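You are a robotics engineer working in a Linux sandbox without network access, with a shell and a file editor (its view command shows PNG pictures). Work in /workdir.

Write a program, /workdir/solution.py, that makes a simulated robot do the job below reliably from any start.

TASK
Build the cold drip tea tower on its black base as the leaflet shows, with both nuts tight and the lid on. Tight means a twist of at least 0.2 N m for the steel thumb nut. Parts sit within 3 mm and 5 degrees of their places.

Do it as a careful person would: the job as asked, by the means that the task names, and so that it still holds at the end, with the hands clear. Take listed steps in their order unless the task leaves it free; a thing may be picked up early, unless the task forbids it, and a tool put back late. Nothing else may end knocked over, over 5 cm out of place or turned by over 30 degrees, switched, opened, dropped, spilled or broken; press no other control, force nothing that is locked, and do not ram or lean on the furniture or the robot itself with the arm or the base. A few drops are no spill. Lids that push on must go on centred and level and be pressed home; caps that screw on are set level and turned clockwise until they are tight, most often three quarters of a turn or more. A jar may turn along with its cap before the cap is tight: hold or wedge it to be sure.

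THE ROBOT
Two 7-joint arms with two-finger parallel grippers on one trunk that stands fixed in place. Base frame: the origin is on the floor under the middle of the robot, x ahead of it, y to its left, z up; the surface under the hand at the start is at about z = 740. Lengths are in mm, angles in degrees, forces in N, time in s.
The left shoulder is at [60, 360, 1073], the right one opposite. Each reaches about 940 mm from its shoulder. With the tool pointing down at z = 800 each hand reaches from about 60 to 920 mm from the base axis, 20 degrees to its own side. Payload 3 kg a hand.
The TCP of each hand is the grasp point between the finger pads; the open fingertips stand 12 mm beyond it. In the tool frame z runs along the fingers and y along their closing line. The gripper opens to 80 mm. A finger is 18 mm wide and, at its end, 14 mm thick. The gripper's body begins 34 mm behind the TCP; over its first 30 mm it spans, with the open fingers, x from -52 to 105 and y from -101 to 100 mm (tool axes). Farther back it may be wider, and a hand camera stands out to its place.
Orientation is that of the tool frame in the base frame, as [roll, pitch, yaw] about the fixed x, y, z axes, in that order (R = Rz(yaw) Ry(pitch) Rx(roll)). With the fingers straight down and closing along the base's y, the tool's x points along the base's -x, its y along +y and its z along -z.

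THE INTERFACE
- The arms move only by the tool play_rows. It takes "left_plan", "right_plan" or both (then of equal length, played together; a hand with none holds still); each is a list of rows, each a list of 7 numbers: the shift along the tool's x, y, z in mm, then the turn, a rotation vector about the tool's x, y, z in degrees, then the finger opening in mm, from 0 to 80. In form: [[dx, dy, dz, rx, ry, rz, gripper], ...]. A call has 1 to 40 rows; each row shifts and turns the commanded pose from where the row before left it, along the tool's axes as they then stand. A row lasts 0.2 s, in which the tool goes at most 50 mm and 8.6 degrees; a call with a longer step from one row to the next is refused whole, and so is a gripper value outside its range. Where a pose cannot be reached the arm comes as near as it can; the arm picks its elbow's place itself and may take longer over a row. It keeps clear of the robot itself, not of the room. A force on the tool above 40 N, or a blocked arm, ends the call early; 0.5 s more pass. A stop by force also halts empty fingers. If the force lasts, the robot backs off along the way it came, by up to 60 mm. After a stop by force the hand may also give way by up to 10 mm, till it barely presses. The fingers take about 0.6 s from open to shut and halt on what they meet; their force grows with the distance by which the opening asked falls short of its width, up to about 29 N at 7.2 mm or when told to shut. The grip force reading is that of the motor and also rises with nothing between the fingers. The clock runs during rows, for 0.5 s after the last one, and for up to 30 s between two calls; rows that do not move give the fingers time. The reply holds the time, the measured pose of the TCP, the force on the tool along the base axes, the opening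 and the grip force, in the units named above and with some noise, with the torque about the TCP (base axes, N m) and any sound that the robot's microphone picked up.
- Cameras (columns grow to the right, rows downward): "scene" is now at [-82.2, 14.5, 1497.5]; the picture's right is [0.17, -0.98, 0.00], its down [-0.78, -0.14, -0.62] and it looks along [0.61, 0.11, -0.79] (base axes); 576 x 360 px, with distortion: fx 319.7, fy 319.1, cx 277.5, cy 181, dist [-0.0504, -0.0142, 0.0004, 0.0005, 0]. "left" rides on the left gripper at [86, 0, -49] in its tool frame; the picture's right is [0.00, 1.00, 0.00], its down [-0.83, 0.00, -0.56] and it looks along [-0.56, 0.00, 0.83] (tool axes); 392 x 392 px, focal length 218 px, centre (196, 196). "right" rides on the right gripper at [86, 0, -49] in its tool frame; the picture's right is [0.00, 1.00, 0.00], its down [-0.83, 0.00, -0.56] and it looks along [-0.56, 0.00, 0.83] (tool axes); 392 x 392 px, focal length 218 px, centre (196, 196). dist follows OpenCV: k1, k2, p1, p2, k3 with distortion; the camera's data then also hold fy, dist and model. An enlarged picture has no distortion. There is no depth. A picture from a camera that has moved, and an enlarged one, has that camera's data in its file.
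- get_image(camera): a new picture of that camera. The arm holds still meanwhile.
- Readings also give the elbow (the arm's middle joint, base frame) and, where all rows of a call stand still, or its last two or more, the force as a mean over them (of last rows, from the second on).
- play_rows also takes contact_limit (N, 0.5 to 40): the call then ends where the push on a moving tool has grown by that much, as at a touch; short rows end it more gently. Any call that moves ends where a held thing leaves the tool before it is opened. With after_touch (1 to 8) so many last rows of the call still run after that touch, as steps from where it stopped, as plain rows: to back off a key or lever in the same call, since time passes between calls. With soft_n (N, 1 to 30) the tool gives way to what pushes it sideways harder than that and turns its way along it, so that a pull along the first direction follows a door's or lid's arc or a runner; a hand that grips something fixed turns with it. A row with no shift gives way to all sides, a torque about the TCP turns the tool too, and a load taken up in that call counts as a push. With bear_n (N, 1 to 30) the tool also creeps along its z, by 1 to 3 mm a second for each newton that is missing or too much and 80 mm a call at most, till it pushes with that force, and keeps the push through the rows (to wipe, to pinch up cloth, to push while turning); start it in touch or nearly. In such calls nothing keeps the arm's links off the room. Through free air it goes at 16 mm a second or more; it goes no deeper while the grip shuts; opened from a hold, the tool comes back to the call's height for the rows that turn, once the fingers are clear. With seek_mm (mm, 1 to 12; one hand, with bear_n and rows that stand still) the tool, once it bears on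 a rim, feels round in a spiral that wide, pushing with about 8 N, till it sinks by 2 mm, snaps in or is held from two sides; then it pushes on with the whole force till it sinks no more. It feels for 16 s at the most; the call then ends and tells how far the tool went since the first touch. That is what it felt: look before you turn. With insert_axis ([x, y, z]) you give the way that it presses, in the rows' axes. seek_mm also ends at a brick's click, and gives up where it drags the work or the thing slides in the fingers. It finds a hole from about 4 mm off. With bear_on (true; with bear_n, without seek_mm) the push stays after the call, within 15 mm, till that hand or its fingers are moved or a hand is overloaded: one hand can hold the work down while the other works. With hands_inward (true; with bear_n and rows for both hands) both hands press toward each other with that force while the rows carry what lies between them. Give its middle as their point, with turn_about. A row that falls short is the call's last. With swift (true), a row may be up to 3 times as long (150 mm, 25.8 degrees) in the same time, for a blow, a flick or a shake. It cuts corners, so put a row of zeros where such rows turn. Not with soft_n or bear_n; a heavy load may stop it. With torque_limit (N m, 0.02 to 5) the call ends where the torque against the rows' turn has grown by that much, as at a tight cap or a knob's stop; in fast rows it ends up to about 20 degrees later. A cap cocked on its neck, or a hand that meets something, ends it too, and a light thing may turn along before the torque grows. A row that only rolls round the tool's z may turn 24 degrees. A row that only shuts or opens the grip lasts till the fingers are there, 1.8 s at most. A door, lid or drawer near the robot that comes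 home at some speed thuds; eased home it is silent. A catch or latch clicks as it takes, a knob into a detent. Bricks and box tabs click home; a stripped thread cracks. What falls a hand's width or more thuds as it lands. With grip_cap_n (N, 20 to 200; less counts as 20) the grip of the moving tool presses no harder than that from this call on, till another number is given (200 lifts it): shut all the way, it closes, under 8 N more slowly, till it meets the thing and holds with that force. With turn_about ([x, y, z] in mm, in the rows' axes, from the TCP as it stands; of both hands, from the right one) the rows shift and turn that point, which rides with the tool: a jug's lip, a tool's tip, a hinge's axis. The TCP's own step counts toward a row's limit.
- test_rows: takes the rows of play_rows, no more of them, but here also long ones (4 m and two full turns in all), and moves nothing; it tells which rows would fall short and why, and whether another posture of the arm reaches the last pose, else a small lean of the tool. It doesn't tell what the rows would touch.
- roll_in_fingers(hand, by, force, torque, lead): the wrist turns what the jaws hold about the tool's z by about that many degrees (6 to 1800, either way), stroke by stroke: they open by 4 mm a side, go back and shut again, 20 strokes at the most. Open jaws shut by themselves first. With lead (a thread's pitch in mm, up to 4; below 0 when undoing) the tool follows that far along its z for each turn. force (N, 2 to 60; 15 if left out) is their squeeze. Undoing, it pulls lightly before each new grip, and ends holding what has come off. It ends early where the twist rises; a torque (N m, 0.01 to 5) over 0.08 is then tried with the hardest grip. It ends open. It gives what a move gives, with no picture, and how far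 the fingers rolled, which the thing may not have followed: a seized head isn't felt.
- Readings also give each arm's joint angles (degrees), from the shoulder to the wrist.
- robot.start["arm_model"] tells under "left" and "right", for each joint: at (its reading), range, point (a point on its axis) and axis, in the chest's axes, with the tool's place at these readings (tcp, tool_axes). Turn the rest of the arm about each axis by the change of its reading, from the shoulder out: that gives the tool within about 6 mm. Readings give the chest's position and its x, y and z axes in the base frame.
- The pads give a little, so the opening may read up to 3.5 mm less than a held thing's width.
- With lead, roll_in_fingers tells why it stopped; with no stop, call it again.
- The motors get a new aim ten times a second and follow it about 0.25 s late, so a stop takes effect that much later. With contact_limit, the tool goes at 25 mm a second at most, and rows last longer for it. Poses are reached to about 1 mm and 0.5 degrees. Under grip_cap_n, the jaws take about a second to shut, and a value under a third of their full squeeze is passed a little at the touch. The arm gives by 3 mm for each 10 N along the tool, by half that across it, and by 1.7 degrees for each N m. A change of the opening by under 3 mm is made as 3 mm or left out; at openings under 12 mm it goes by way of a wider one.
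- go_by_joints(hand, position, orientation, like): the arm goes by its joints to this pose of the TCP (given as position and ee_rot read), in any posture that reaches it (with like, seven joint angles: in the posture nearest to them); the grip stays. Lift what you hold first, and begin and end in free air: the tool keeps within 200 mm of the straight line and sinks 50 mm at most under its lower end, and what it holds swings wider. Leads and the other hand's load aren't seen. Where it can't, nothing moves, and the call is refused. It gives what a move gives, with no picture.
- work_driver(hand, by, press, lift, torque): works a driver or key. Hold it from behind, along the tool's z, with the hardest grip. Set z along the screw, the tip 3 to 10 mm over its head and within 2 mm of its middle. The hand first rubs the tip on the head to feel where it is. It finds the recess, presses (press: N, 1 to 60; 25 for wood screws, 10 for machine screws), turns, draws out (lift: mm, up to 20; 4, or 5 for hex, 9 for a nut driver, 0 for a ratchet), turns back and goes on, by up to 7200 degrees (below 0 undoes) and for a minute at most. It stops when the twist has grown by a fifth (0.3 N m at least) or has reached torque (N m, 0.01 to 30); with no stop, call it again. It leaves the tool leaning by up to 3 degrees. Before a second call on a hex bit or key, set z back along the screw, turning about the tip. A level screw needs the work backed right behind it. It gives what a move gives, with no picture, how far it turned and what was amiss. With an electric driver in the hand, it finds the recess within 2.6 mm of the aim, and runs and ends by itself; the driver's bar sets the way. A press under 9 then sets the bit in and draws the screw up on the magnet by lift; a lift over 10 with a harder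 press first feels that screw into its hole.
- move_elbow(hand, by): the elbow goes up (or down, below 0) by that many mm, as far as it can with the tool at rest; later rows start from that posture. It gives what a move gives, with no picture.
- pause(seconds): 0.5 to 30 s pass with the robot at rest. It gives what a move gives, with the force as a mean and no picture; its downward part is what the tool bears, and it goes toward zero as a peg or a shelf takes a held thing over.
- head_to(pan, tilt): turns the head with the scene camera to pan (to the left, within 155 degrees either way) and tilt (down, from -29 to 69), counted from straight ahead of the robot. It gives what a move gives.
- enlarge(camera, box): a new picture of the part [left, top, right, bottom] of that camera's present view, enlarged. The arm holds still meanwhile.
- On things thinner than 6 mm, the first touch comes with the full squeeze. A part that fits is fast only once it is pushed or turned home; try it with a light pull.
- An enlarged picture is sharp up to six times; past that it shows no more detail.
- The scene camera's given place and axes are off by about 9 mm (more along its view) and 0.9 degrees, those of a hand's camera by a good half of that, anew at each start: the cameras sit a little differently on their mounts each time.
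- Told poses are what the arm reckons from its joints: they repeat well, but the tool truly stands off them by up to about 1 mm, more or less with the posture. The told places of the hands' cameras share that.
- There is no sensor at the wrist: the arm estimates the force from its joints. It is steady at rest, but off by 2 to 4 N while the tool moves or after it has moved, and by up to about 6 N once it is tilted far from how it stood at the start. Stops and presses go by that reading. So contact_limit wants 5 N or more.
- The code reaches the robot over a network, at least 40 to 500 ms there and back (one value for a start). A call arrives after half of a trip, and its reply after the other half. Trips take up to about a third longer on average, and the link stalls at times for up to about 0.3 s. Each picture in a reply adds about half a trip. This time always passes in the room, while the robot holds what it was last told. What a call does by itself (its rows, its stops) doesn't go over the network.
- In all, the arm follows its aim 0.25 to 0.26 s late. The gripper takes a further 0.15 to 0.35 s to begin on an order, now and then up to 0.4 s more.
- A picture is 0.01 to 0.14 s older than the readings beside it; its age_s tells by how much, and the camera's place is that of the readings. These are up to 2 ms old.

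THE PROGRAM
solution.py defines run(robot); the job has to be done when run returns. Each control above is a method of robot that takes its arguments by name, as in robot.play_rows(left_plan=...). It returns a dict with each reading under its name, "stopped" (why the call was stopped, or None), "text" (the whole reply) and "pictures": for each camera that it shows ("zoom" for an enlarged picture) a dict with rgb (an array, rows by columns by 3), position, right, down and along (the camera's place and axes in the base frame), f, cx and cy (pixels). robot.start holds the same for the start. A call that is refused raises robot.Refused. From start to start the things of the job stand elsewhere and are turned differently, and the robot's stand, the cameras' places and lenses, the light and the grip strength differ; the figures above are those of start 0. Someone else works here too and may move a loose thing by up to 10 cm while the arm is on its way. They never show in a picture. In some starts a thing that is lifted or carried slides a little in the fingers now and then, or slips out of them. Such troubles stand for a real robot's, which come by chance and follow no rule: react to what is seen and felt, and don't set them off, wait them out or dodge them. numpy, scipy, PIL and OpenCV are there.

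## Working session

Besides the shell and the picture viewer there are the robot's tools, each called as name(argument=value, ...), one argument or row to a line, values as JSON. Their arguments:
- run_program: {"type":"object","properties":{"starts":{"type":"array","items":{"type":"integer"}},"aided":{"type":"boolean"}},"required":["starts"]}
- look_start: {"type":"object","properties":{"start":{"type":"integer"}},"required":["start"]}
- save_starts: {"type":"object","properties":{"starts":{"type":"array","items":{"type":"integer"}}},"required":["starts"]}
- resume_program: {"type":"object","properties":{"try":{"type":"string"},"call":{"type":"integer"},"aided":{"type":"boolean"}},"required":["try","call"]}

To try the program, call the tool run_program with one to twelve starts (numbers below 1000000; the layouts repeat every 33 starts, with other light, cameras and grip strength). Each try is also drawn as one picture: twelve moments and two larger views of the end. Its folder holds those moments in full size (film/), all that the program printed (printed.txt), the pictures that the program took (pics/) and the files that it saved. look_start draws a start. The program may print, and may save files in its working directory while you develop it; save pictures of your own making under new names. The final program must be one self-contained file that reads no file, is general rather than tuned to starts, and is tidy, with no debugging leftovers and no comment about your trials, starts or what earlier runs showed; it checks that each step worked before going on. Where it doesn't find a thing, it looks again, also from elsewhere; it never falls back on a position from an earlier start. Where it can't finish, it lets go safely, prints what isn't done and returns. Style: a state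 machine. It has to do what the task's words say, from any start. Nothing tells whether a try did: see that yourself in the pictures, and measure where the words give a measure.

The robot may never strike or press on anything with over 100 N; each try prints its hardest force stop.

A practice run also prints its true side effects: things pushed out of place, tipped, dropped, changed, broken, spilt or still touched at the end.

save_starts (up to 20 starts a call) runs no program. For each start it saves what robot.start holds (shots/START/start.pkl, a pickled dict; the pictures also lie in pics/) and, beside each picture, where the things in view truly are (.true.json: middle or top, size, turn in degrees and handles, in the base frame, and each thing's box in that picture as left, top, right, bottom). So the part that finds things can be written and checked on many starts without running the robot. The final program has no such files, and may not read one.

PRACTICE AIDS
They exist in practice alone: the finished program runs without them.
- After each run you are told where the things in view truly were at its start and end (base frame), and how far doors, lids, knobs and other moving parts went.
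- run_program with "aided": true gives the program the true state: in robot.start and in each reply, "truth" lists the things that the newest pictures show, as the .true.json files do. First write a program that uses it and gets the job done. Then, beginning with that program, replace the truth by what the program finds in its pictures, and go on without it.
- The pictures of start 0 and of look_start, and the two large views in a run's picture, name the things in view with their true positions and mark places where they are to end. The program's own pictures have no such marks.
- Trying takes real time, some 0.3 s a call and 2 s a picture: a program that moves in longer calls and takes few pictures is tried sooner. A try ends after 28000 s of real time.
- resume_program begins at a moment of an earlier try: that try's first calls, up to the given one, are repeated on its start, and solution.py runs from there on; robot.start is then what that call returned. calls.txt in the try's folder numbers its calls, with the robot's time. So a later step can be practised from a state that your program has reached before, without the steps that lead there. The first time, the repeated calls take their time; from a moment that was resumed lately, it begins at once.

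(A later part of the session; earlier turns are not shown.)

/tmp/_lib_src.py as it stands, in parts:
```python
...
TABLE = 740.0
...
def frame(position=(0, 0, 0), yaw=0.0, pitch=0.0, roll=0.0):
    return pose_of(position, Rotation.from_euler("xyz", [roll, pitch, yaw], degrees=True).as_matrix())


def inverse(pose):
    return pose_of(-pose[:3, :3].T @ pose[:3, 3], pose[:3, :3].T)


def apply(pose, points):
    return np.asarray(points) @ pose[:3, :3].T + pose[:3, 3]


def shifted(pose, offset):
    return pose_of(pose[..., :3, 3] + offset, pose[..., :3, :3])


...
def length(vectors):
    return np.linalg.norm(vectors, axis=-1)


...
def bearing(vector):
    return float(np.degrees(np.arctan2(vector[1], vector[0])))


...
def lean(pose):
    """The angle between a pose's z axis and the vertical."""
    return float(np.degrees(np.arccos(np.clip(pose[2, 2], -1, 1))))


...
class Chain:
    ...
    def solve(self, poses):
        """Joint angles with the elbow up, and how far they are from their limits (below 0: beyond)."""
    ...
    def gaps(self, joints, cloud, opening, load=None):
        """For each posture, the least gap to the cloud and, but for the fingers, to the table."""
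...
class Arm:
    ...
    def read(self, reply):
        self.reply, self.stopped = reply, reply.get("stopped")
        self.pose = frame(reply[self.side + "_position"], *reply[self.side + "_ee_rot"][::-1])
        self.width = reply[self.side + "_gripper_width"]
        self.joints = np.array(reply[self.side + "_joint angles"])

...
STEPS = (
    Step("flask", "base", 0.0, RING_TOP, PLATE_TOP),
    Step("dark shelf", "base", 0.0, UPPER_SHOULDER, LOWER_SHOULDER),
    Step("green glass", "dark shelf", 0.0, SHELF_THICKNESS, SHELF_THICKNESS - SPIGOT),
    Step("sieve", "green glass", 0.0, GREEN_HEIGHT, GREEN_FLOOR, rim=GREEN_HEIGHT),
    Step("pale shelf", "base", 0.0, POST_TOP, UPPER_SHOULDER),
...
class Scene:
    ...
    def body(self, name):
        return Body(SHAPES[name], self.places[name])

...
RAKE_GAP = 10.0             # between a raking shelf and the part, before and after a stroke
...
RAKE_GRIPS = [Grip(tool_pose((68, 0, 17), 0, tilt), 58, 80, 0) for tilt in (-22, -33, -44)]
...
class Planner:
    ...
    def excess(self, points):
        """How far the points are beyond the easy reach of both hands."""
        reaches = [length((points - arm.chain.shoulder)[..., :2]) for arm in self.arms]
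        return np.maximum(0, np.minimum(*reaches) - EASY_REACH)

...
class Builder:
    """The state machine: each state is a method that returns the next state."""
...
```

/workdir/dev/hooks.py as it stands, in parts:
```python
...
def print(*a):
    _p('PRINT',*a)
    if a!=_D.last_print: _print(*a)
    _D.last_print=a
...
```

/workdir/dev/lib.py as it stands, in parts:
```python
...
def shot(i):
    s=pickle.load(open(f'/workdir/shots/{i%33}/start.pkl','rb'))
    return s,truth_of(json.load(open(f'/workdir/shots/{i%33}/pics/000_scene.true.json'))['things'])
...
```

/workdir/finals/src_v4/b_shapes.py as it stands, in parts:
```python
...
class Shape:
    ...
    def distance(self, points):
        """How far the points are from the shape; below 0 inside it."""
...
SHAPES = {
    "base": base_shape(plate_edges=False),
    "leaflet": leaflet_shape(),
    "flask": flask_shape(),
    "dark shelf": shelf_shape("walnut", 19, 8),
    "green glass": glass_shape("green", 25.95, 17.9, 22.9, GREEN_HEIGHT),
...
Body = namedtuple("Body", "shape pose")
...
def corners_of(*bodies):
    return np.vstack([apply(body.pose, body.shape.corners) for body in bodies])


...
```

View /workdir/v/a.png

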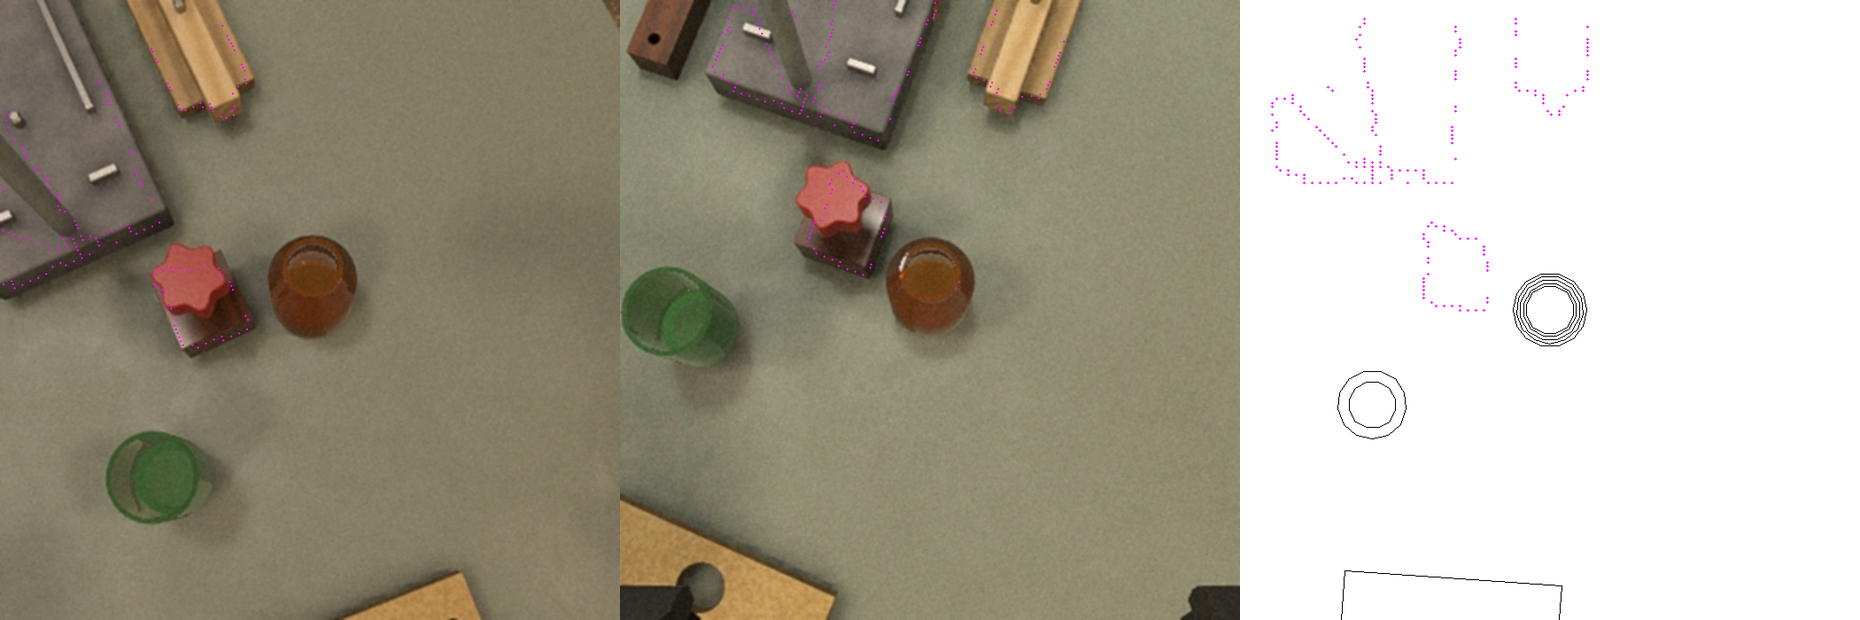

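```bash
cd /workdir && cat > dev/t91.py <<'E'
exec(open('/workdir/dev/lib.py').read())
d=load(sys.argv[1]); s,T=shot(int(sys.argv[2]))
class R: start=s
b=Builder(R); sc=b.scene; sc.places=d['places']; sc.built=d['built']; sc.clutter=d['clutter']
name=sys.argv[3]; self=b.planner
step=STEPS[1]._replace(rakes=name)
print({k:v[:3,3] for k,v in sc.places.items()})
for arm in b.arms:
  for grip in RAKE_GRIPS:
    held=inverse(grip.pose)
    part, middle = self.scene.body(step.rakes), self.scene.middle(step.rakes)
    cloud = np.vstack([self.cloud(arm, step.part, step.rakes), self.scene.clutter])
    near, load = cloud[length(cloud[:, :3] - middle) < 250], Body(SHAPES[step.part], held)
    ways = np.arange(0, 150, 10)
    for side, turn, overhang in itertools.product((1, -1), range(-14, 78, 14), (28,)):
        shelf = frame((*middle[:2], TABLE + 4), bearing(arm.chain.shoulder - middle) + side * turn)
        push = -side * shelf[:3, 1]
        aside = ((middle - corners_of(part)) @ push).max() + 29 + RAKE_GAP
        start = shelf @ frame((82 - overhang, side * aside, 0)) @ inverse(held)
        shifts = np.maximum(0, ways - RAKE_GAP)[:, None] * push
        gains = self.excess(middle) - self.excess(middle + shifts)
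        joints, ease = arm.chain.solve(shifted(start, ways[:, None] * push))
        local = apply(inverse(part.pose), near[:, :3] - shifts[:, None])
        room = (part.shape.distance(local) - near[:, 3]).min(1, initial=60)
        g=arm.chain.gaps(joints, cloud, 58, load)
        print(arm.side,round(180-lean(grip.pose)),side,turn,'push',round(bearing(push)),'start',start[:3,3].round(),'r',round(length((start[:3,3]-arm.chain.shoulder)[:2])),'gain',gains[[3,6,10,14]].round(),'ease',ease[[0,6,14]].round(),'room',room[[0,3,6,14]].round(),'gap',g[[0,3,6,14]].round(1))
E
export OMP_NUM_THREADS=1; python3 dev/t91.py runs/045_start138/d002_clutter.pkl 138 flask; sed -n 1,355p src/b_shapes.py
```

```text
{'base': array([446.12, 106.4 , 740.  ]), 'leaflet': array([562.5 , 323.79, 740.69]), 'blue glass': array([281.72, -20.63, 739.09]), 'green glass': array([884.51,  90.42, 739.99]), 'pale shelf': array([725.05,  31.15, 739.86]), 'dark shelf': array([629.76,  89.91, 739.04]), 'lid': array([419.94, -22.52, 739.28]), 'sieve': array([ 446.58, -108.76,  740.23]), 'first nut': array([492.94, -18.38, 739.83]), 'second nut': array([620.94, -34.74, 739.74]), 'flask': array([955.85, -43.42, 739.53])}
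left 22 1 -14 push 52 start [819. -20. 761.] r 849 gain [-17. -43. -58. -71.] ease [ 11. -53. -34.] room [ 13.  -3. -17. -17.] gap [  -1.7  -17.6  -17.2 -271.3]
left 22 1 0 push 66 start [817. -54. 761.] r 863 gain [-14. -33. -36. -41.] ease [-45.   4.  -4.] room [ 13.  -5. -17. -10.] gap [-22.7 -11.2 -17.  -21.8]
left 22 1 14 push 80 start [824. -87. 761.] r 885 gain [-10. -21. -14.  -9.] ease [-28. -90.  19.] room [ 13.  -7. -17.  -1.] gap [-254.9  -81.7    2.8  -10. ]
left 22 1 28 push 94 start [ 838. -118.  761.] r 914 gain [ -6. -10.   7.  22.] ease [-332.  -30.   19.] room [ 13.  -6. -17.   5.] gap [  43.3 -170.3 -232.   -10. ]
left 22 1 42 push 108 start [ 860. -144.  761.] r 946 gain [-1.  1. 26. 50.] ease [-441. -390.    3.] room [ 13.  -4. -17. -13.] gap [-394.2 -313.2 -120.6  -10. ]
left 22 1 56 push 122 start [ 887. -164.  761.] r 979 gain [ 4.  9. 41. 73.] ease [-690. -508.  -42.] room [ 13.   0.  -7. -22.] gap [-261.2  -75.6 -127.6  -97.2]
left 22 1 70 push 136 start [ 919. -177.  761.] r 1013 gain [ 9. 21. 52. 89.] ease [-800. -669. -194.] room [13.  5.  5. -5.] gap [-309.6 -148.2 -226.8  -93.5]
left 22 -1 -14 push -100 start [848.  44. 761.] r 849 gain [10. 24. 41. 57.] ease [ 17. -48. -34.] room [13. 33. 60. 60.] gap [ -10.   -10.     1.3 -271.3]
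left 22 -1 0 push -114 start [872.  68. 761.] r 863 gain [14. 34. 60. 85.] ease [-46.   4.  -3.] room [13. 33. 60. 60.] gap [-20.5 -19.1 -19.1 -30.2]
left 22 -1 14 push -128 start [901.  84. 761.] r 885 gain [17. 42. 75. 90.] ease [ -28. -142.   12.] room [13. 31. 60. 60.] gap [-253.   -81.4  -17.7    4. ]
left 22 -1 28 push -142 start [934.  94. 761.] r 914 gain [19. 47. 85. 90.] ease [-390.  -30.  -12.] room [13. 29. 56. 60.] gap [  -5.9 -186.1 -232.2  -17.2]
left 22 -1 42 push -156 start [967.  95. 761.] r 945 gain [20. 50. 90. 90.] ease [-440. -420.  -29.] room [13. 26. 50. 60.] gap [-394.1 -322.2 -230.8  -17.8]
left 22 -1 56 push -170 start [1001.   88.  761.] r 980 gain [20. 49. 89. 90.] ease [-689. -508.  -42.] room [13. 22. 42. 53.] gap [-257.3  -78.1 -128.   -96. ]
left 22 -1 70 push 176 start [1031.   73.  761.] r 1013 gain [18. 46. 82. 90.] ease [-809. -668.  -94.] room [13. 18. 34. 49.] gap [-287.2 -250.3 -225.7 -206.9]
left 33 1 -14 push 52 start [819. -20. 761.] r 849 gain [-17. -43. -58. -71.] ease [ -1.  -5. -58.] room [ 13.  -3. -17. -17.] gap [  -1.7  -18.2  -18.9 -298.9]
left 33 1 0 push 66 start [817. -54. 761.] r 863 gain [-14. -33. -36. -41.] ease [22. 23. 17.] room [ 13.  -5. -17. -10.] gap [ -3.2  -7.5 -11.  -10. ]
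left 33 1 14 push 80 start [824. -87. 761.] r 885 gain [-10. -21. -14.  -9.] ease [-104.   17.   27.] room [ 13.  -7. -17.  -1.] gap [ -3.7 -21.1 -17.1 -10. ]
left 33 1 28 push 94 start [ 838. -118.  761.] r 914 gain [ -6. -10.   7.  22.] ease [-321.  -56.   28.] room [ 13.  -6. -17.   5.] gap [  39.5 -222.  -288.   -15.7]
left 33 1 42 push 108 start [ 860. -144.  761.] r 946 gain [-1.  1. 26. 50.] ease [-380.  -53.   19.] room [ 13.  -4. -17. -13.] gap [-410.2  -15.3 -173.4  -10. ]
left 33 1 56 push 122 start [ 887. -164.  761.] r 979 gain [ 4.  9. 41. 73.] ease [-623. -404.  -34.] room [ 13.   0.  -7. -22.] gap [-182.8 -295.  -355.2  -62.4]
left 33 1 70 push 136 start [ 919. -177.  761.] r 1013 gain [ 9. 21. 52. 89.] ease [-466. -615. -406.] room [13.  5.  5. -5.] gap [-259.5 -330.8  -53.8 -101.1]
left 33 -1 -14 push -100 start [848.  44. 761.] r 849 gain [10. 24. 41. 57.] ease [ 26.  20. -40.] room [13. 33. 60. 60.] gap [ -12.4  -20.6  -20.2 -294.1]
left 33 -1 0 push -114 start [872.  68. 761.] r 863 gain [14. 34. 60. 85.] ease [18. 23. 22.] room [13. 33. 60. 60.] gap [-10.  -10.  -10.7  -2.5]
left 33 -1 14 push -128 start [901.  84. 761.] r 885 gain [17. 42. 75. 90.] ease [-158.   -5.   -0.] room [13. 31. 60. 60.] gap [-19.6 -19.4 -19.4   4. ]
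left 33 -1 28 push -142 start [934.  94. 761.] r 914 gain [19. 47. 85. 90.] ease [-322.  -47.  -30.] room [13. 29. 56. 60.] gap [  -3.8 -229.9 -286.8  -17.3]
left 33 -1 42 push -156 start [967.  95. 761.] r 945 gain [20. 50. 90. 90.] ease [-377.  -52.  -45.] room [13. 26. 50. 60.] gap [-410.4 -320.4 -190.   -19.1]
left 33 -1 56 push -170 start [1001.   88.  761.] r 980 gain [20. 49. 89. 90.] ease [-620. -404.  -34.] room [13. 22. 42. 53.] gap [-165.6 -300.4 -355.8  -63.9]
left 33 -1 70 push 176 start [1031.   73.  761.] r 1013 gain [18. 46. 82. 90.] ease [-755. -502. -300.] room [13. 18. 34. 49.] gap [-334.6 -342.6 -352.1 -313.2]
left 44 1 -14 push 52 start [819. -20. 761.] r 849 gain [-17. -43. -58. -71.] ease [-34. -32. -15.] room [ 13.  -3. -17. -17.] gap [ -1.7 -15.7 -16.8 -53.1]
left 44 1 0 push 66 start [817. -54. 761.] r 863 gain [-14. -33. -36. -41.] ease [21. 22. -2.] room [ 13.  -5. -17. -10.] gap [-36.8 -41.4 -35.3 -10. ]
left 44 1 14 push 80 start [824. -87. 761.] r 885 gain [-10. -21. -14.  -9.] ease [ 2. 20. 25.] room [ 13.  -7. -17.  -1.] gap [-31.8 -34.8 -45.8 -10. ]
left 44 1 28 push 94 start [ 838. -118.  761.] r 914 gain [ -6. -10.   7.  22.] ease [-191.  -16.   28.] room [ 13.  -6. -17.   5.] gap [   3.7 -220.   -33.7  -26.1]
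left 44 1 42 push 108 start [ 860. -144.  761.] r 946 gain [-1.  1. 26. 50.] ease [-314. -363.   23.] room [ 13.  -4. -17. -13.] gap [-414.1 -320.6 -247.9  -18.2]
left 44 1 56 push 122 start [ 887. -164.  761.] r 979 gain [ 4.  9. 41. 73.] ease [-609. -414. -212.] room [ 13.   0.  -7. -22.] gap [-230.7 -387.1 -215.5    4.8]
left 44 1 70 push 136 start [ 919. -177.  761.] r 1013 gain [ 9. 21. 52. 89.] ease [-452. -527. -331.] room [13.  5.  5. -5.] gap [-297.  -319.2 -373.1 -299.9]
left 44 -1 -14 push -100 start [848.  44. 761.] r 849 gain [10. 24. 41. 57.] ease [ 25.  22. -12.] room [13. 33. 60. 60.] gap [-10.  -20.  -40.  -51.1]
left 44 -1 0 push -114 start [872.  68. 761.] r 863 gain [14. 34. 60. 85.] ease [-1. 22. 21.] room [13. 33. 60. 60.] gap [-10.  -18.3 -29.8 -34.7]
left 44 -1 14 push -128 start [901.  84. 761.] r 885 gain [17. 42. 75. 90.] ease [-24. -31. -33.] room [13. 31. 60. 60.] gap [-16.8 -16.8 -16.8   4. ]
left 44 -1 28 push -142 start [934.  94. 761.] r 914 gain [19. 47. 85. 90.] ease [-188.  -17.  -57.] room [13. 29. 56. 60.] gap [ -15.7 -220.2  -20.   -16.4]
left 44 -1 42 push -156 start [967.  95. 761.] r 945 gain [20. 50. 90. 90.] ease [-315. -367.  -64.] room [13. 26. 50. 60.] gap [-414.3 -387.7 -255.1  -19.1]
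left 44 -1 56 push -170 start [1001.   88.  761.] r 980 gain [20. 49. 89. 90.] ease [-614. -413. -192.] room [13. 22. 42. 53.] gap [-244.9 -387.1 -231.5  -12.8]
left 44 -1 70 push 176 start [1031.   73.  761.] r 1013 gain [18. 46. 82. 90.] ease [-532. -237. -343.] room [13. 18. 34. 49.] gap [-336.2 -319.2 -232.1 -264.1]
right 22 1 -14 push 95 start [ 841. -121.  761.] r 817 gain [-5. -8.  9. 25.] ease [33. 29.  6.] room [ 13.  -6. -17.   6.] gap [  4.   4.   4. -10.]
right 22 1 0 push 109 start [ 863. -147.  761.] r 831 gain [-0.  2. 28. 53.] ease [21. 28. 29.] room [ 13.  -3. -17. -15.] gap [  4.   4.   4. -10.]
right 22 1 14 push 123 start [ 891. -166.  761.] r 853 gain [ 5. 11. 43. 75.] ease [-0.  3. 10.] room [ 13.   1.  -5. -19.] gap [ 4.   4.   4.  -3.4]
right 22 1 28 push 137 start [ 923. -178.  761.] r 882 gain [ 9. 22. 53. 90.] ease [-42. -16. -16.] room [13.  5.  6. -2.] gap [-143.6  -55.8    4.     4. ]
right 22 1 42 push 151 start [ 956. -182.  761.] r 914 gain [13. 33. 58. 90.] ease [-421.  -36.  -35.] room [13. 10. 17. 30.] gap [  60.   -60.4 -154.2    4. ]
right 22 1 56 push 165 start [ 990. -178.  761.] r 948 gain [17. 41. 73. 90.] ease [-494. -462.   10.] room [13. 15. 27. 51.] gap [ -22.7 -223.5 -241.4    4. ]
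right 22 1 70 push 179 start [1021. -166.  761.] r 981 gain [19. 47. 84. 90.] ease [-408. -429.  -40.] room [13. 19. 36. 49.] gap [-243.3 -192.3  -68.3 -165.7]
right 22 -1 -14 push -57 start [817. -55. 761.] r 817 gain [ -5. -13. -26. -40.] ease [ 9.  4. -0.] room [13. 30. 55. 60.] gap [-6.7 -6.7 -3.3  4. ]
right 22 -1 0 push -71 start [819. -21. 761.] r 831 gain [-0. -1. -4. -9.] ease [29. 30. 21.] room [13. 32. 60. 60.] gap [-10.  -10.   -0.5   4. ]
right 22 -1 14 push -85 start [828.  11. 761.] r 853 gain [ 5. 11. 18. 23.] ease [10. 27. 33.] room [13. 33. 60. 60.] gap [-10. -10.   4.   4.]
right 22 -1 28 push -99 start [845.  41. 761.] r 882 gain [ 9. 22. 39. 54.] ease [-41.   9.  34.] room [13. 33. 60. 60.] gap [-153.5  -53.6    4.     4. ]
right 22 -1 42 push -113 start [869.  65. 761.] r 914 gain [13. 33. 58. 82.] ease [-399.  -36.   31.] room [13. 33. 60. 60.] gap [  -2.8 -249.7 -152.7    4. ]
right 22 -1 56 push -127 start [897.  83. 761.] r 947 gain [17. 41. 73. 90.] ease [-492. -473.   11.] room [13. 31. 60. 60.] gap [ -25.9 -232.1 -261.9    4. ]
right 22 -1 70 push -141 start [930.  93. 761.] r 981 gain [19. 47. 84. 90.] ease [-444. -442.  -46.] room [13. 29. 56. 60.] gap [-243.1 -225.5  -59.5 -132.7]
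right 33 1 -14 push 95 start [ 841. -121.  761.] r 817 gain [-5. -8.  9. 25.] ease [33. 31. 23.] room [ 13.  -6. -17.   6.] gap [  4.   4.   4. -10.]
right 33 1 0 push 109 start [ 863. -147.  761.] r 831 gain [-0.  2. 28. 53.] ease [14. 27. 31.] room [ 13.  -3. -17. -15.] gap [  4.   4.   4. -10.]
right 33 1 14 push 123 start [ 891. -166.  761.] r 853 gain [ 5. 11. 43. 75.] ease [-16. -15.  -9.] room [ 13.   1.  -5. -19.] gap [ 4.   4.   4.  -3.4]
right 33 1 28 push 137 start [ 923. -178.  761.] r 882 gain [ 9. 22. 53. 90.] ease [-161.  -33.  -39.] room [13.  5.  6. -2.] gap [-90.5   4.    4.    4. ]
right 33 1 42 push 151 start [ 956. -182.  761.] r 914 gain [13. 33. 58. 90.] ease [-70. -27. -54.] room [13. 10. 17. 30.] gap [-246.3  -62.8  -56.8    4. ]
right 33 1 56 push 165 start [ 990. -178.  761.] r 948 gain [17. 41. 73. 90.] ease [-545. -151.   18.] room [13. 15. 27. 51.] gap [-163.  -194.5 -295.8    4. ]
right 33 1 70 push 179 start [1021. -166.  761.] r 981 gain [19. 47. 84. 90.] ease [-691. -497. -210.] room [13. 19. 36. 49.] gap [-235.  -339.8 -279.9 -248.6]
right 33 -1 -14 push -57 start [817. -55. 761.] r 817 gain [ -5. -13. -26. -40.] ease [ -9. -14. -16.] room [13. 30. 55. 60.] gap [-6.7 -6.7 -3.3  4. ]
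right 33 -1 0 push -71 start [819. -21. 761.] r 831 gain [-0. -1. -4. -9.] ease [31. 31. 13.] room [13. 32. 60. 60.] gap [-10.  -10.   -0.5   4. ]
right 33 -1 14 push -85 start [828.  11. 761.] r 853 gain [ 5. 11. 18. 23.] ease [24. 30. 34.] room [13. 33. 60. 60.] gap [-10. -10.   4.   4.]
right 33 -1 28 push -99 start [845.  41. 761.] r 882 gain [ 9. 22. 39. 54.] ease [-208.   23.   35.] room [13. 33. 60. 60.] gap [ -4.9 -10.    4.    4. ]
right 33 -1 42 push -113 start [869.  65. 761.] r 914 gain [13. 33. 58. 82.] ease [-343.  -27.   33.] room [13. 33. 60. 60.] gap [-252.7  -77.4  -60.7    4. ]
right 33 -1 56 push -127 start [897.  83. 761.] r 947 gain [17. 41. 73. 90.] ease [-532. -141.   18.] room [13. 31. 60. 60.] gap [ -90.5 -256.7  -98.9    4. ]
right 33 -1 70 push -141 start [930.  93. 761.] r 981 gain [19. 47. 84. 90.] ease [-710. -184. -187.] room [13. 29. 56. 60.] gap [-119.3 -314.8 -193.  -263.4]
right 44 1 -14 push 95 start [ 841. -121.  761.] r 817 gain [-5. -8.  9. 25.] ease [31. 29. 24.] room [ 13.  -6. -17.   6.] gap [  4.   4.   4. -10.]
right 44 1 0 push 109 start [ 863. -147.  761.] r 831 gain [-0.  2. 28. 53.] ease [-21.  26. -21.] room [ 13.  -3. -17. -15.] gap [-7.4 -0.7  4.  -4.7]
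right 44 1 14 push 123 start [ 891. -166.  761.] r 853 gain [ 5. 11. 43. 75.] ease [-44. -50. -54.] room [ 13.   1.  -5. -19.] gap [ 4.   4.   4.  -3.4]
right 44 1 28 push 137 start [ 923. -178.  761.] r 882 gain [ 9. 22. 53. 90.] ease [-102.  -57.  -69.] room [13.  5.  6. -2.] gap [5.5 4.  4.  4. ]
right 44 1 42 push 151 start [ 956. -182.  761.] r 914 gain [13. 33. 58. 90.] ease [-104.  -30.  -73.] room [13. 10. 17. 30.] gap [-301.3 -217.6    3.3    4. ]
right 44 1 56 push 165 start [ 990. -178.  761.] r 948 gain [17. 41. 73. 90.] ease [-421. -362.   20.] room [13. 15. 27. 51.] gap [-380.9 -275.5   57.3    4. ]
right 44 1 70 push 179 start [1021. -166.  761.] r 981 gain [19. 47. 84. 90.] ease [-397. -439. -250.] room [13. 19. 36. 49.] gap [-314.9 -240.6  -31.9 -106.1]
right 44 -1 -14 push -57 start [817. -55. 761.] r 817 gain [ -5. -13. -26. -40.] ease [-54. -51. -44.] room [13. 30. 55. 60.] gap [-6.7 -6.7 -3.3  4. ]
right 44 -1 0 push -71 start [819. -21. 761.] r 831 gain [-0. -1. -4. -9.] ease [-21.  18. -21.] room [13. 32. 60. 60.] gap [ -7.4 -12.4  -0.5  -4.8]
right 44 -1 14 push -85 start [828.  11. 761.] r 853 gain [ 5. 11. 18. 23.] ease [24. 29. 31.] room [13. 33. 60. 60.] gap [-10. -10.   4.   4.]
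right 44 -1 28 push -99 start [845.  41. 761.] r 882 gain [ 9. 22. 39. 54.] ease [-5. 26. 35.] room [13. 33. 60. 60.] gap [-175.4  -10.     4.     4. ]
right 44 -1 42 push -113 start [869.  65. 761.] r 914 gain [13. 33. 58. 82.] ease [-64. -84.  33.] room [13. 33. 60. 60.] gap [-128.7 -225.7    1.7    4. ]
right 44 -1 56 push -127 start [897.  83. 761.] r 947 gain [17. 41. 73. 90.] ease [-419. -152.   21.] room [13. 31. 60. 60.] gap [-380.9 -356.   -78.4    4. ]
right 44 -1 70 push -141 start [930.  93. 761.] r 981 gain [19. 47. 84. 90.] ease [-401. -450. -115.] room [13. 29. 56. 60.] gap [-316.1  -43.9  -14.6 -250.5]
# ---------------------------------------------------------------------------------------------
# Shapes: what the things look like and how much room they take
# ---------------------------------------------------------------------------------------------

def circle(x, radius, z, spacing):
    """Points and tangents of a level circle around (x, 0, z)."""
    count = max(12, int(2 * np.pi * radius / spacing))
    angle = (np.arange(count) + 0.5) * 2 * np.pi / count
    radial = np.stack([np.cos(angle), np.sin(angle), 0 * angle], 1)
    return radial * radius + [x, 0, z], np.cross(UP, radial)


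def segment(start, end, spacing):
    start, end = np.array(start, float), np.array(end, float)
    count = max(2, int(length(end - start) / spacing))
    share = (np.arange(count)[:, None] + 0.5) / count
    return start + share * (end - start), np.tile(unit(end - start), (count, 1))


def disc(outer, z, inner=0.0, x=0.0):
    points = grid(span(outer, 1.5), span(outer, 1.5), [z])
    radius = length(points[:, :2])
    return points[(radius >= inner) & (radius <= outer)] + [x, 0, 0]


def oblong(half_x, half_y, z, rim=None, hole=0.0):
    points = grid(span(half_x, 2.0), span(half_y, 2.0), [z])
    keep = length(points[:, :2]) >= hole
    if rim:
        keep &= (abs(points[:, 0]) > half_x - rim) | (abs(points[:, 1]) > half_y - rim)
    return points[keep]


class Shape:
    """Upright cylinders and boxes, the edges that they show, and patches of colour."""

    def __init__(self, symmetry=None, spacing=2.0, colour=None, leans=(0,), steady=0):
        self.symmetry = symmetry    # the turn about z that leaves it alike; None if it is round
        self.spacing = spacing      # of the points along its edges
        self.colour = colour        # what gives it away however it lies
        self.leans = leans          # those in which it can rest on the table
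        self.steady = steady        # tipped by this much, it falls back safely
        self.edges, self.walls, self.cylinders, self.boxes, self.patches = [], [], [], [], []

    def rim(self, radius, z, x=0.0):
        self.edges.append(circle(x, radius, z, self.spacing))
        return self

    def polygon(self, corners):
        for start, end in zip(corners, np.roll(corners, 1, axis=0)):
            self.edges.append(segment(start, end, self.spacing))
        return self

    def turned(self, profile, x=0.0, rounded=0.0):
        """Adds a body of revolution, as (radius, z) from the foot up; a rounded foot shows higher."""
        for radius, z in profile:
            self.rim(radius, max(z, rounded), x)
        for (r0, z0), (r1, z1) in zip(profile, profile[1:]):
            if z1 > z0:
                self.walls.append((x, r0, z0, r1, z1))
                steps = int(abs(r1 - r0) / 2.5) + 1
                radii, levels = np.linspace(r0, r1, steps + 1), np.linspace(z0, z1, steps + 1)
                self.cylinders += [(x, min(radii[i:i + 2]), levels[i], levels[i + 1]) for i in range(steps)]
        return self

    def cylinder(self, radius, low, high):
        self.cylinders.append((0.0, radius, low, high))
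        return self

    def prism(self, radius, sides, low, high):
        angle = (np.arange(sides) + 0.5) * 2 * np.pi / sides
        for z in (low, high):
            self.polygon(np.stack([radius * np.cos(angle), radius * np.sin(angle), 0 * angle + z], 1))
        flats = radius * np.cos(np.pi / sides)
        self.walls.append((0.0, (radius + flats) / 2, low, (radius + flats) / 2, high))
        return self.cylinder(flats, low, high)

    def box(self, low, high, edges=False):
        self.boxes.append((np.minimum(low, high).astype(float), np.maximum(low, high).astype(float)))
        if edges:
            for z in (low[2], high[2]):
                self.polygon([(low[0], low[1], z), (high[0], low[1], z), (high[0], high[1], z),
                              (low[0], high[1], z)])
        return self

    def patch(self, colour, points, weight):
        """Says that these points have a colour or, with a weight below 0, that they lack it."""
        self.patches.append((colour, points, weight))
        return self

    def resting(self, angle):
        """Its pose when it leans by the angle, with its middle over the origin and its underside at 0."""
        pose = frame(pitch=angle)
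        underside = min((z * pose[2, 2] - radius * abs(pose[2, 0]) for _, radius, *ends in self.cylinders
                         for z in ends), default=0.0)
        return shifted(pose, [-pose[0, 2] * self.middle[2], 0, -underside])

    def aligned(self, pose, other):
        """The pose that looks like the given one and whose y axis is nearest to another's."""
        angle = bearing(pose[:3, :3].T @ other[:3, 1]) - 90
        return pose @ frame(yaw=angle - wrapped(angle, self.symmetry) if self.symmetry else angle)

    def hides(self, eye, points, margin=-0.1):
        """Which of the points lie behind the shape as seen from the eye."""
        ray = eye - points
        ray[abs(ray) < 1e-6] = 1e-6
        hidden = np.zeros(len(points), bool)
        for low, high in self.boxes:
            a, b = (low - margin - points) / ray, (high + margin - points) / ray
            hidden |= np.maximum(np.minimum(a, b).max(1), 0) < np.minimum(np.maximum(a, b).min(1), 1)
        for x, radius, low, high in self.cylinders:
            a, b = (low - margin - points[:, 2]) / ray[:, 2], (high + margin - points[:, 2]) / ray[:, 2]
            first, last = np.maximum(np.minimum(a, b), 0), np.minimum(np.maximum(a, b), 1)
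            offset = points[:, :2] - [x, 0]
            nearest = np.clip(-(offset * ray[:, :2]).sum(1) / (ray[:, :2] ** 2).sum(1), first, last)
            hidden |= (first < last) & (length(offset + nearest[:, None] * ray[:, :2]) < radius + margin)
        return hidden

    def outline(self, eye):
        """Points and tangents of the edges and flanks that the eye sees."""
        curves = list(self.edges)
        for x, r0, z0, r1, z1 in self.walls:
            offset = eye[:2] - [x, 0]
            cosine = (r0 + (r1 - r0) * (eye[2] - z0) / (z1 - z0)) / max(length(offset), 1e-6)
            if abs(cosine) < 1 and z1 - z0 > 3:
                for angle in np.radians(bearing(offset)) + np.array([1, -1]) * np.arccos(cosine):
                    c, s = np.cos(angle), np.sin(angle)
                    curves.append(segment((x + r0 * c, r0 * s, z0), (x + r1 * c, r1 * s, z1), self.spacing))
        points, tangents = (np.vstack(part) for part in zip(*curves))
        seen = ~self.hides(eye, points)
        return points[seen], tangents[seen]

    def distance(self, points):
        """How far the points are from the shape; below 0 inside it."""
        best = np.full(points.shape[:-1], np.inf)
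        for low, high in self.boxes:
            gap = np.maximum(low - points, points - high)
            best = np.minimum(best, length(np.maximum(gap, 0)) + np.minimum(gap.max(-1), 0))
        for x, radius, low, high in self.cylinders:
            side = np.hypot(points[..., 0] - x, points[..., 1]) - radius
            end = np.maximum(low - points[..., 2], points[..., 2] - high)
            best = np.minimum(best, np.hypot(np.maximum(side, 0), np.maximum(end, 0))
                              + np.minimum(np.maximum(side, end), 0))
        return best

    def hulls(self):
        """The corner points of each solid."""
        return ([grid(*zip(low, high)) for low, high in self.boxes]
                + [np.vstack([circle(x, radius, z, 12.0)[0] for z in (low, high)])
                   for x, radius, low, high in self.cylinders])

    def corners(self):
        return np.vstack(self.hulls)

    def middle(self):
        return UP * self.corners[:, 2].max() / 2

    def radius(self):
        return length(self.corners - self.middle).max()

    def spins(self):
        """Turns about its own axis that leave it alike."""
        return np.array([frame(yaw=yaw) for yaw in range(0, 360, self.symmetry or 6)])

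    def cloud(self):
        """Small spheres (x, y, z, radius) that stand for the shape as an obstacle."""
        spheres = []
        for low, high in self.boxes:
            axes = [np.linspace(a, b, int((b - a) / 22) + 2) for a, b in zip(low, high)]
            spheres.append(grid(axes[0], axes[1], [high[2]], [0]))
        for x, radius, low, high in self.cylinders:
            if radius < 10:
                spheres.append(grid([x], [0], np.arange(high - radius / 2, low - radius, -radius), [radius]))
            else:
                for z in np.arange(high, low, -20):
                    rim = circle(x, radius, z, 10.0)[0]
                    spheres.append(np.column_stack([rim, np.zeros(len(rim))]))
        return np.vstack(spheres)


POST_X = 64.0
PLATE_TOP, RING_TOP, LOWER_SHOULDER, UPPER_SHOULDER, POST_TOP = 24.0, 31.5, 104.0, 196.0, 224.0
SHELF_THICKNESS = 14.0
SPIGOT, GREEN_FLOOR, GREEN_HEIGHT, BLUE_HEIGHT = 22.0, 27.0, 76.3, 92.4
LID_PLUG = 8.0


def base_shape(plate_edges):
    shape = Shape(180, 2.5).box((-90, -60, 0), (90, 60, PLATE_TOP), plate_edges)
    shape.rim(34, RING_TOP).rim(29, RING_TOP)
    for x in (-POST_X, POST_X):
        shape.turned([(9, PLATE_TOP), (9, LOWER_SHOULDER), (7, LOWER_SHOULDER), (7, UPPER_SHOULDER),
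                      (4, UPPER_SHOULDER), (4, POST_TOP - 1.5), (3, POST_TOP)], x)
    around = oblong(112, 82, 12, rim=10)
    return (shape.patch("black", oblong(84, 54, PLATE_TOP, hole=38), 0.6)
            .patch("brass", disc(33, RING_TOP, 30), 0.4).patch("black", around, -0.5))


def shelf_shape(colour, middle_hole, post_hole):
    top = SHELF_THICKNESS
    shape = Shape(180, 2.5, colour).box((-82, -29, 0), (82, 29, top), edges=True).rim(middle_hole, top)
    shape.rim(post_hole, top, -POST_X).rim(post_hole, top, POST_X)
    return (shape.patch(colour, oblong(79, 26, top, hole=middle_hole + 3), 1.0)
            .patch(colour, disc(middle_hole - 6, top), -0.25)
            .patch(colour, oblong(98, 45, top, rim=8), -0.7))


def glass_shape(colour, radius, spigot_radius, shoulder, height):
    on_spigot = np.degrees(np.arctan2(SPIGOT, radius - spigot_radius))
    shape = Shape(colour=colour, leans=(0, on_spigot, 90, 180), steady=6)
    shape.turned([(spigot_radius, 0), (spigot_radius, shoulder), (radius, shoulder), (radius, height)],
                 rounded=0.8)
    return (shape.rim(radius - 3, height).patch(colour, disc(radius - 2, shoulder + 6), 0.5)
            .patch(colour, disc(radius - 2, height - 6), 0.5).patch("table", disc(8, SPIGOT / 2), -0.5)
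            .patch(colour, disc(radius + 26, 50, radius + 16), -0.4))


def flask_shape():
    shape = Shape(colour="amber", leans=(0, 90, 180), steady=12)
    shape.turned([(27.9, 0), (27.9, 46), (18, 60.4), (18, 66)], rounded=1.0).rim(15, 66)
    return (shape.patch("amber", disc(26, 2), 0.4).patch("amber", disc(26, 44), 0.4)
            .patch("amber", disc(17, 66), 0.2).patch("amber", disc(54, 30, 44), -0.5))


def sieve_shape():
    shape = Shape(spacing=1.5, colour="edge", leans=(0, 106), steady=20)
    shape.turned([(20.6, 0), (21.8, 1.5), (21.8, 5.2), (3, 5.2), (3, 39.8), (7, 39.8), (7, 55.6), (5, 57.6)])
    return (shape.patch("steel", disc(21, 5.2), 0.8).patch("steel", disc(5, 58), 0.2)
            .patch("table", disc(36, 5.2, 27), 0.5))


def nut_shape():
    shape = Shape(30, 1.0, "edge", leans=(0, 47, 90, 180), steady=16)
    shape.turned([(8, 0), (8, 5)]).prism(13, 12, 5, 16).rim(4.3, 0).rim(4.3, 16)
    return (shape.patch("steel", disc(12, 16, 6), 0.7).patch("hole", disc(3, 16), 0.4)
            .patch("table", disc(28, 10, 20), 0.4))


def lid_shape():
    shape = Shape(spacing=1.5, colour="walnut", leans=(0, 137), steady=56)
    shape.turned([(25, 0), (25, LID_PLUG), (29.4, LID_PLUG), (29.4, 12)])
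    shape.turned([(9, 14.4), (9, 29.5), (7, 32.5)]).cylinder(15, 12, 13.5)
    return (shape.patch("walnut", disc(27, 12), 1.0).patch("walnut", disc(46, 12, 36), -1.0)
            .patch("table", disc(46, 12, 36), 0.3))


def leaflet_shape():
    """A board that leans back from its front edge, and the stand behind it."""
    def front(z):
        return -96 + z * 150 / 265

    def across(z, xs):
        return grid(xs, front(z) + span(6, 3.0), [z])

    shape = Shape(360, 12.0).polygon([(-210, -96, 0), (210, -96, 0), (210, 54, 265), (-210, 54, 265)])
    shape.box((-214, -100, -1), (214, 96, -0.5))
    for z in np.arange(1, 13) * 265 / 12:
        shape.box((-210, front(z), z - 22), (210, front(z) + (60 if z < 200 else 3), z))
    for z in (20, 95, 170, 245):
        shape.patch("paper", across(z, span(204, 3.0)), 0.25).patch("table", across(z, span(204, 3.0)), -0.25)
        shape.patch("paper", across(z, np.r_[-240:-222:3, 222:240:3]), -0.1)
    return (shape.patch("table", across(0, span(204, 3.0)) - [0, 20, 0], 0.3)
            .patch("paper", across(295, span(204, 3.0)), -0.3))


ROUGH_BASE = base_shape(plate_edges=True)
SHAPES = {
    "base": base_shape(plate_edges=False),
    "leaflet": leaflet_shape(),
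    "flask": flask_shape(),
    "dark shelf": shelf_shape("walnut", 19, 8),
    "green glass": glass_shape("green", 25.95, 17.9, 22.9, GREEN_HEIGHT),
    "sieve": sieve_shape(),
    "pale shelf": shelf_shape("pale", 16, 4.75),
    "first nut": nut_shape(),
    "second nut": nut_shape(),
    "blue glass": glass_shape("blue", 28.9, 15, 23.5, BLUE_HEIGHT),
    "lid": lid_shape(),
}

HOUSING = Shape().box((-20, -103, -112), (20, 103, -34))
PALM = (Shape().box((-20, -103, -112), (20, 103, -34)).cylinder(32, -112, -90).cylinder(45, -170, -112)
        .box((-52, -17, -110), (-28, 17, -46))      # the box opposite the camera
        .box((73, -14, -88), (110, 14, -50))        # the camera
        .box((25, -6, -100), (80, 6, -74))          # its bracket
        .box((-28, -92, -160), (28, 92, -112)))     # the handle on the wrist, on either side


@functools.lru_cache(maxsize=None)
def finger_shape(opening):
    shape = Shape()
    for side in (-1, 1):
        for half_x, inner, outer, back, front in ((9, 0, 14.5, -6, 12), (10, 6, 21, -15, -6),
                                                  (10.5, 11, 27, -34, -15)):
            shape.box((-half_x, side * (opening / 2 + inner), back),
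                      (half_x, side * (opening / 2 + outer), front))
    return shape


Body = namedtuple("Body", "shape pose")


def outline_of(body, eye, others):
    """Points and tangents of the body's edges that the others do not hide from the eye."""
    points, tangents = body.shape.outline(apply(inverse(body.pose), eye))
    points, tangents = apply(body.pose, points), tangents @ body.pose[:3, :3].T
    for other in others:
        back = inverse(other.pose)
        seen = ~other.shape.hides(apply(back, eye), apply(back, points), 0.0)
        points, tangents = points[seen], tangents[seen]
    return points, tangents


class Tower(Shape):
    """The base and the parts in it, to be measured as one."""

    def __init__(self, bodies):
        super().__init__(180)
        self.bodies = [Body(shape, inverse(bodies[0].pose) @ pose) for shape, pose in bodies]
        self.patches = SHAPES["base"].patches

    def outline(self, eye):
        curves = [outline_of(body, eye, [other for other in self.bodies if other is not body])
                  for body in self.bodies]
        return tuple(np.vstack(part) for part in zip(*curves))


def corners_of(*bodies):
    return np.vstack([apply(body.pose, body.shape.corners) for body in bodies])


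def overlap(body, others):
    """How deep the body's edges reach into the others."""
    points = apply(body.pose, np.vstack([points for points, _ in body.shape.edges]))
    gaps = [other.shape.distance(apply(inverse(other.pose), points)).min() for other in others]
    return -min(gaps, default=0)


def lowest(poses, corners):
    """For each pose, the height of the lowest of the corners that ride on it."""
    return (poses[..., 2, :3] @ corners.T).min(-1) + poses[..., 2, 3]


def cloud_of(bodies):
    clouds = [np.column_stack([apply(body.pose, body.shape.cloud[:, :3]), body.shape.cloud[:, 3]])
              for body in bodies]
    return np.vstack(clouds + [np.zeros((0, 4))])
```

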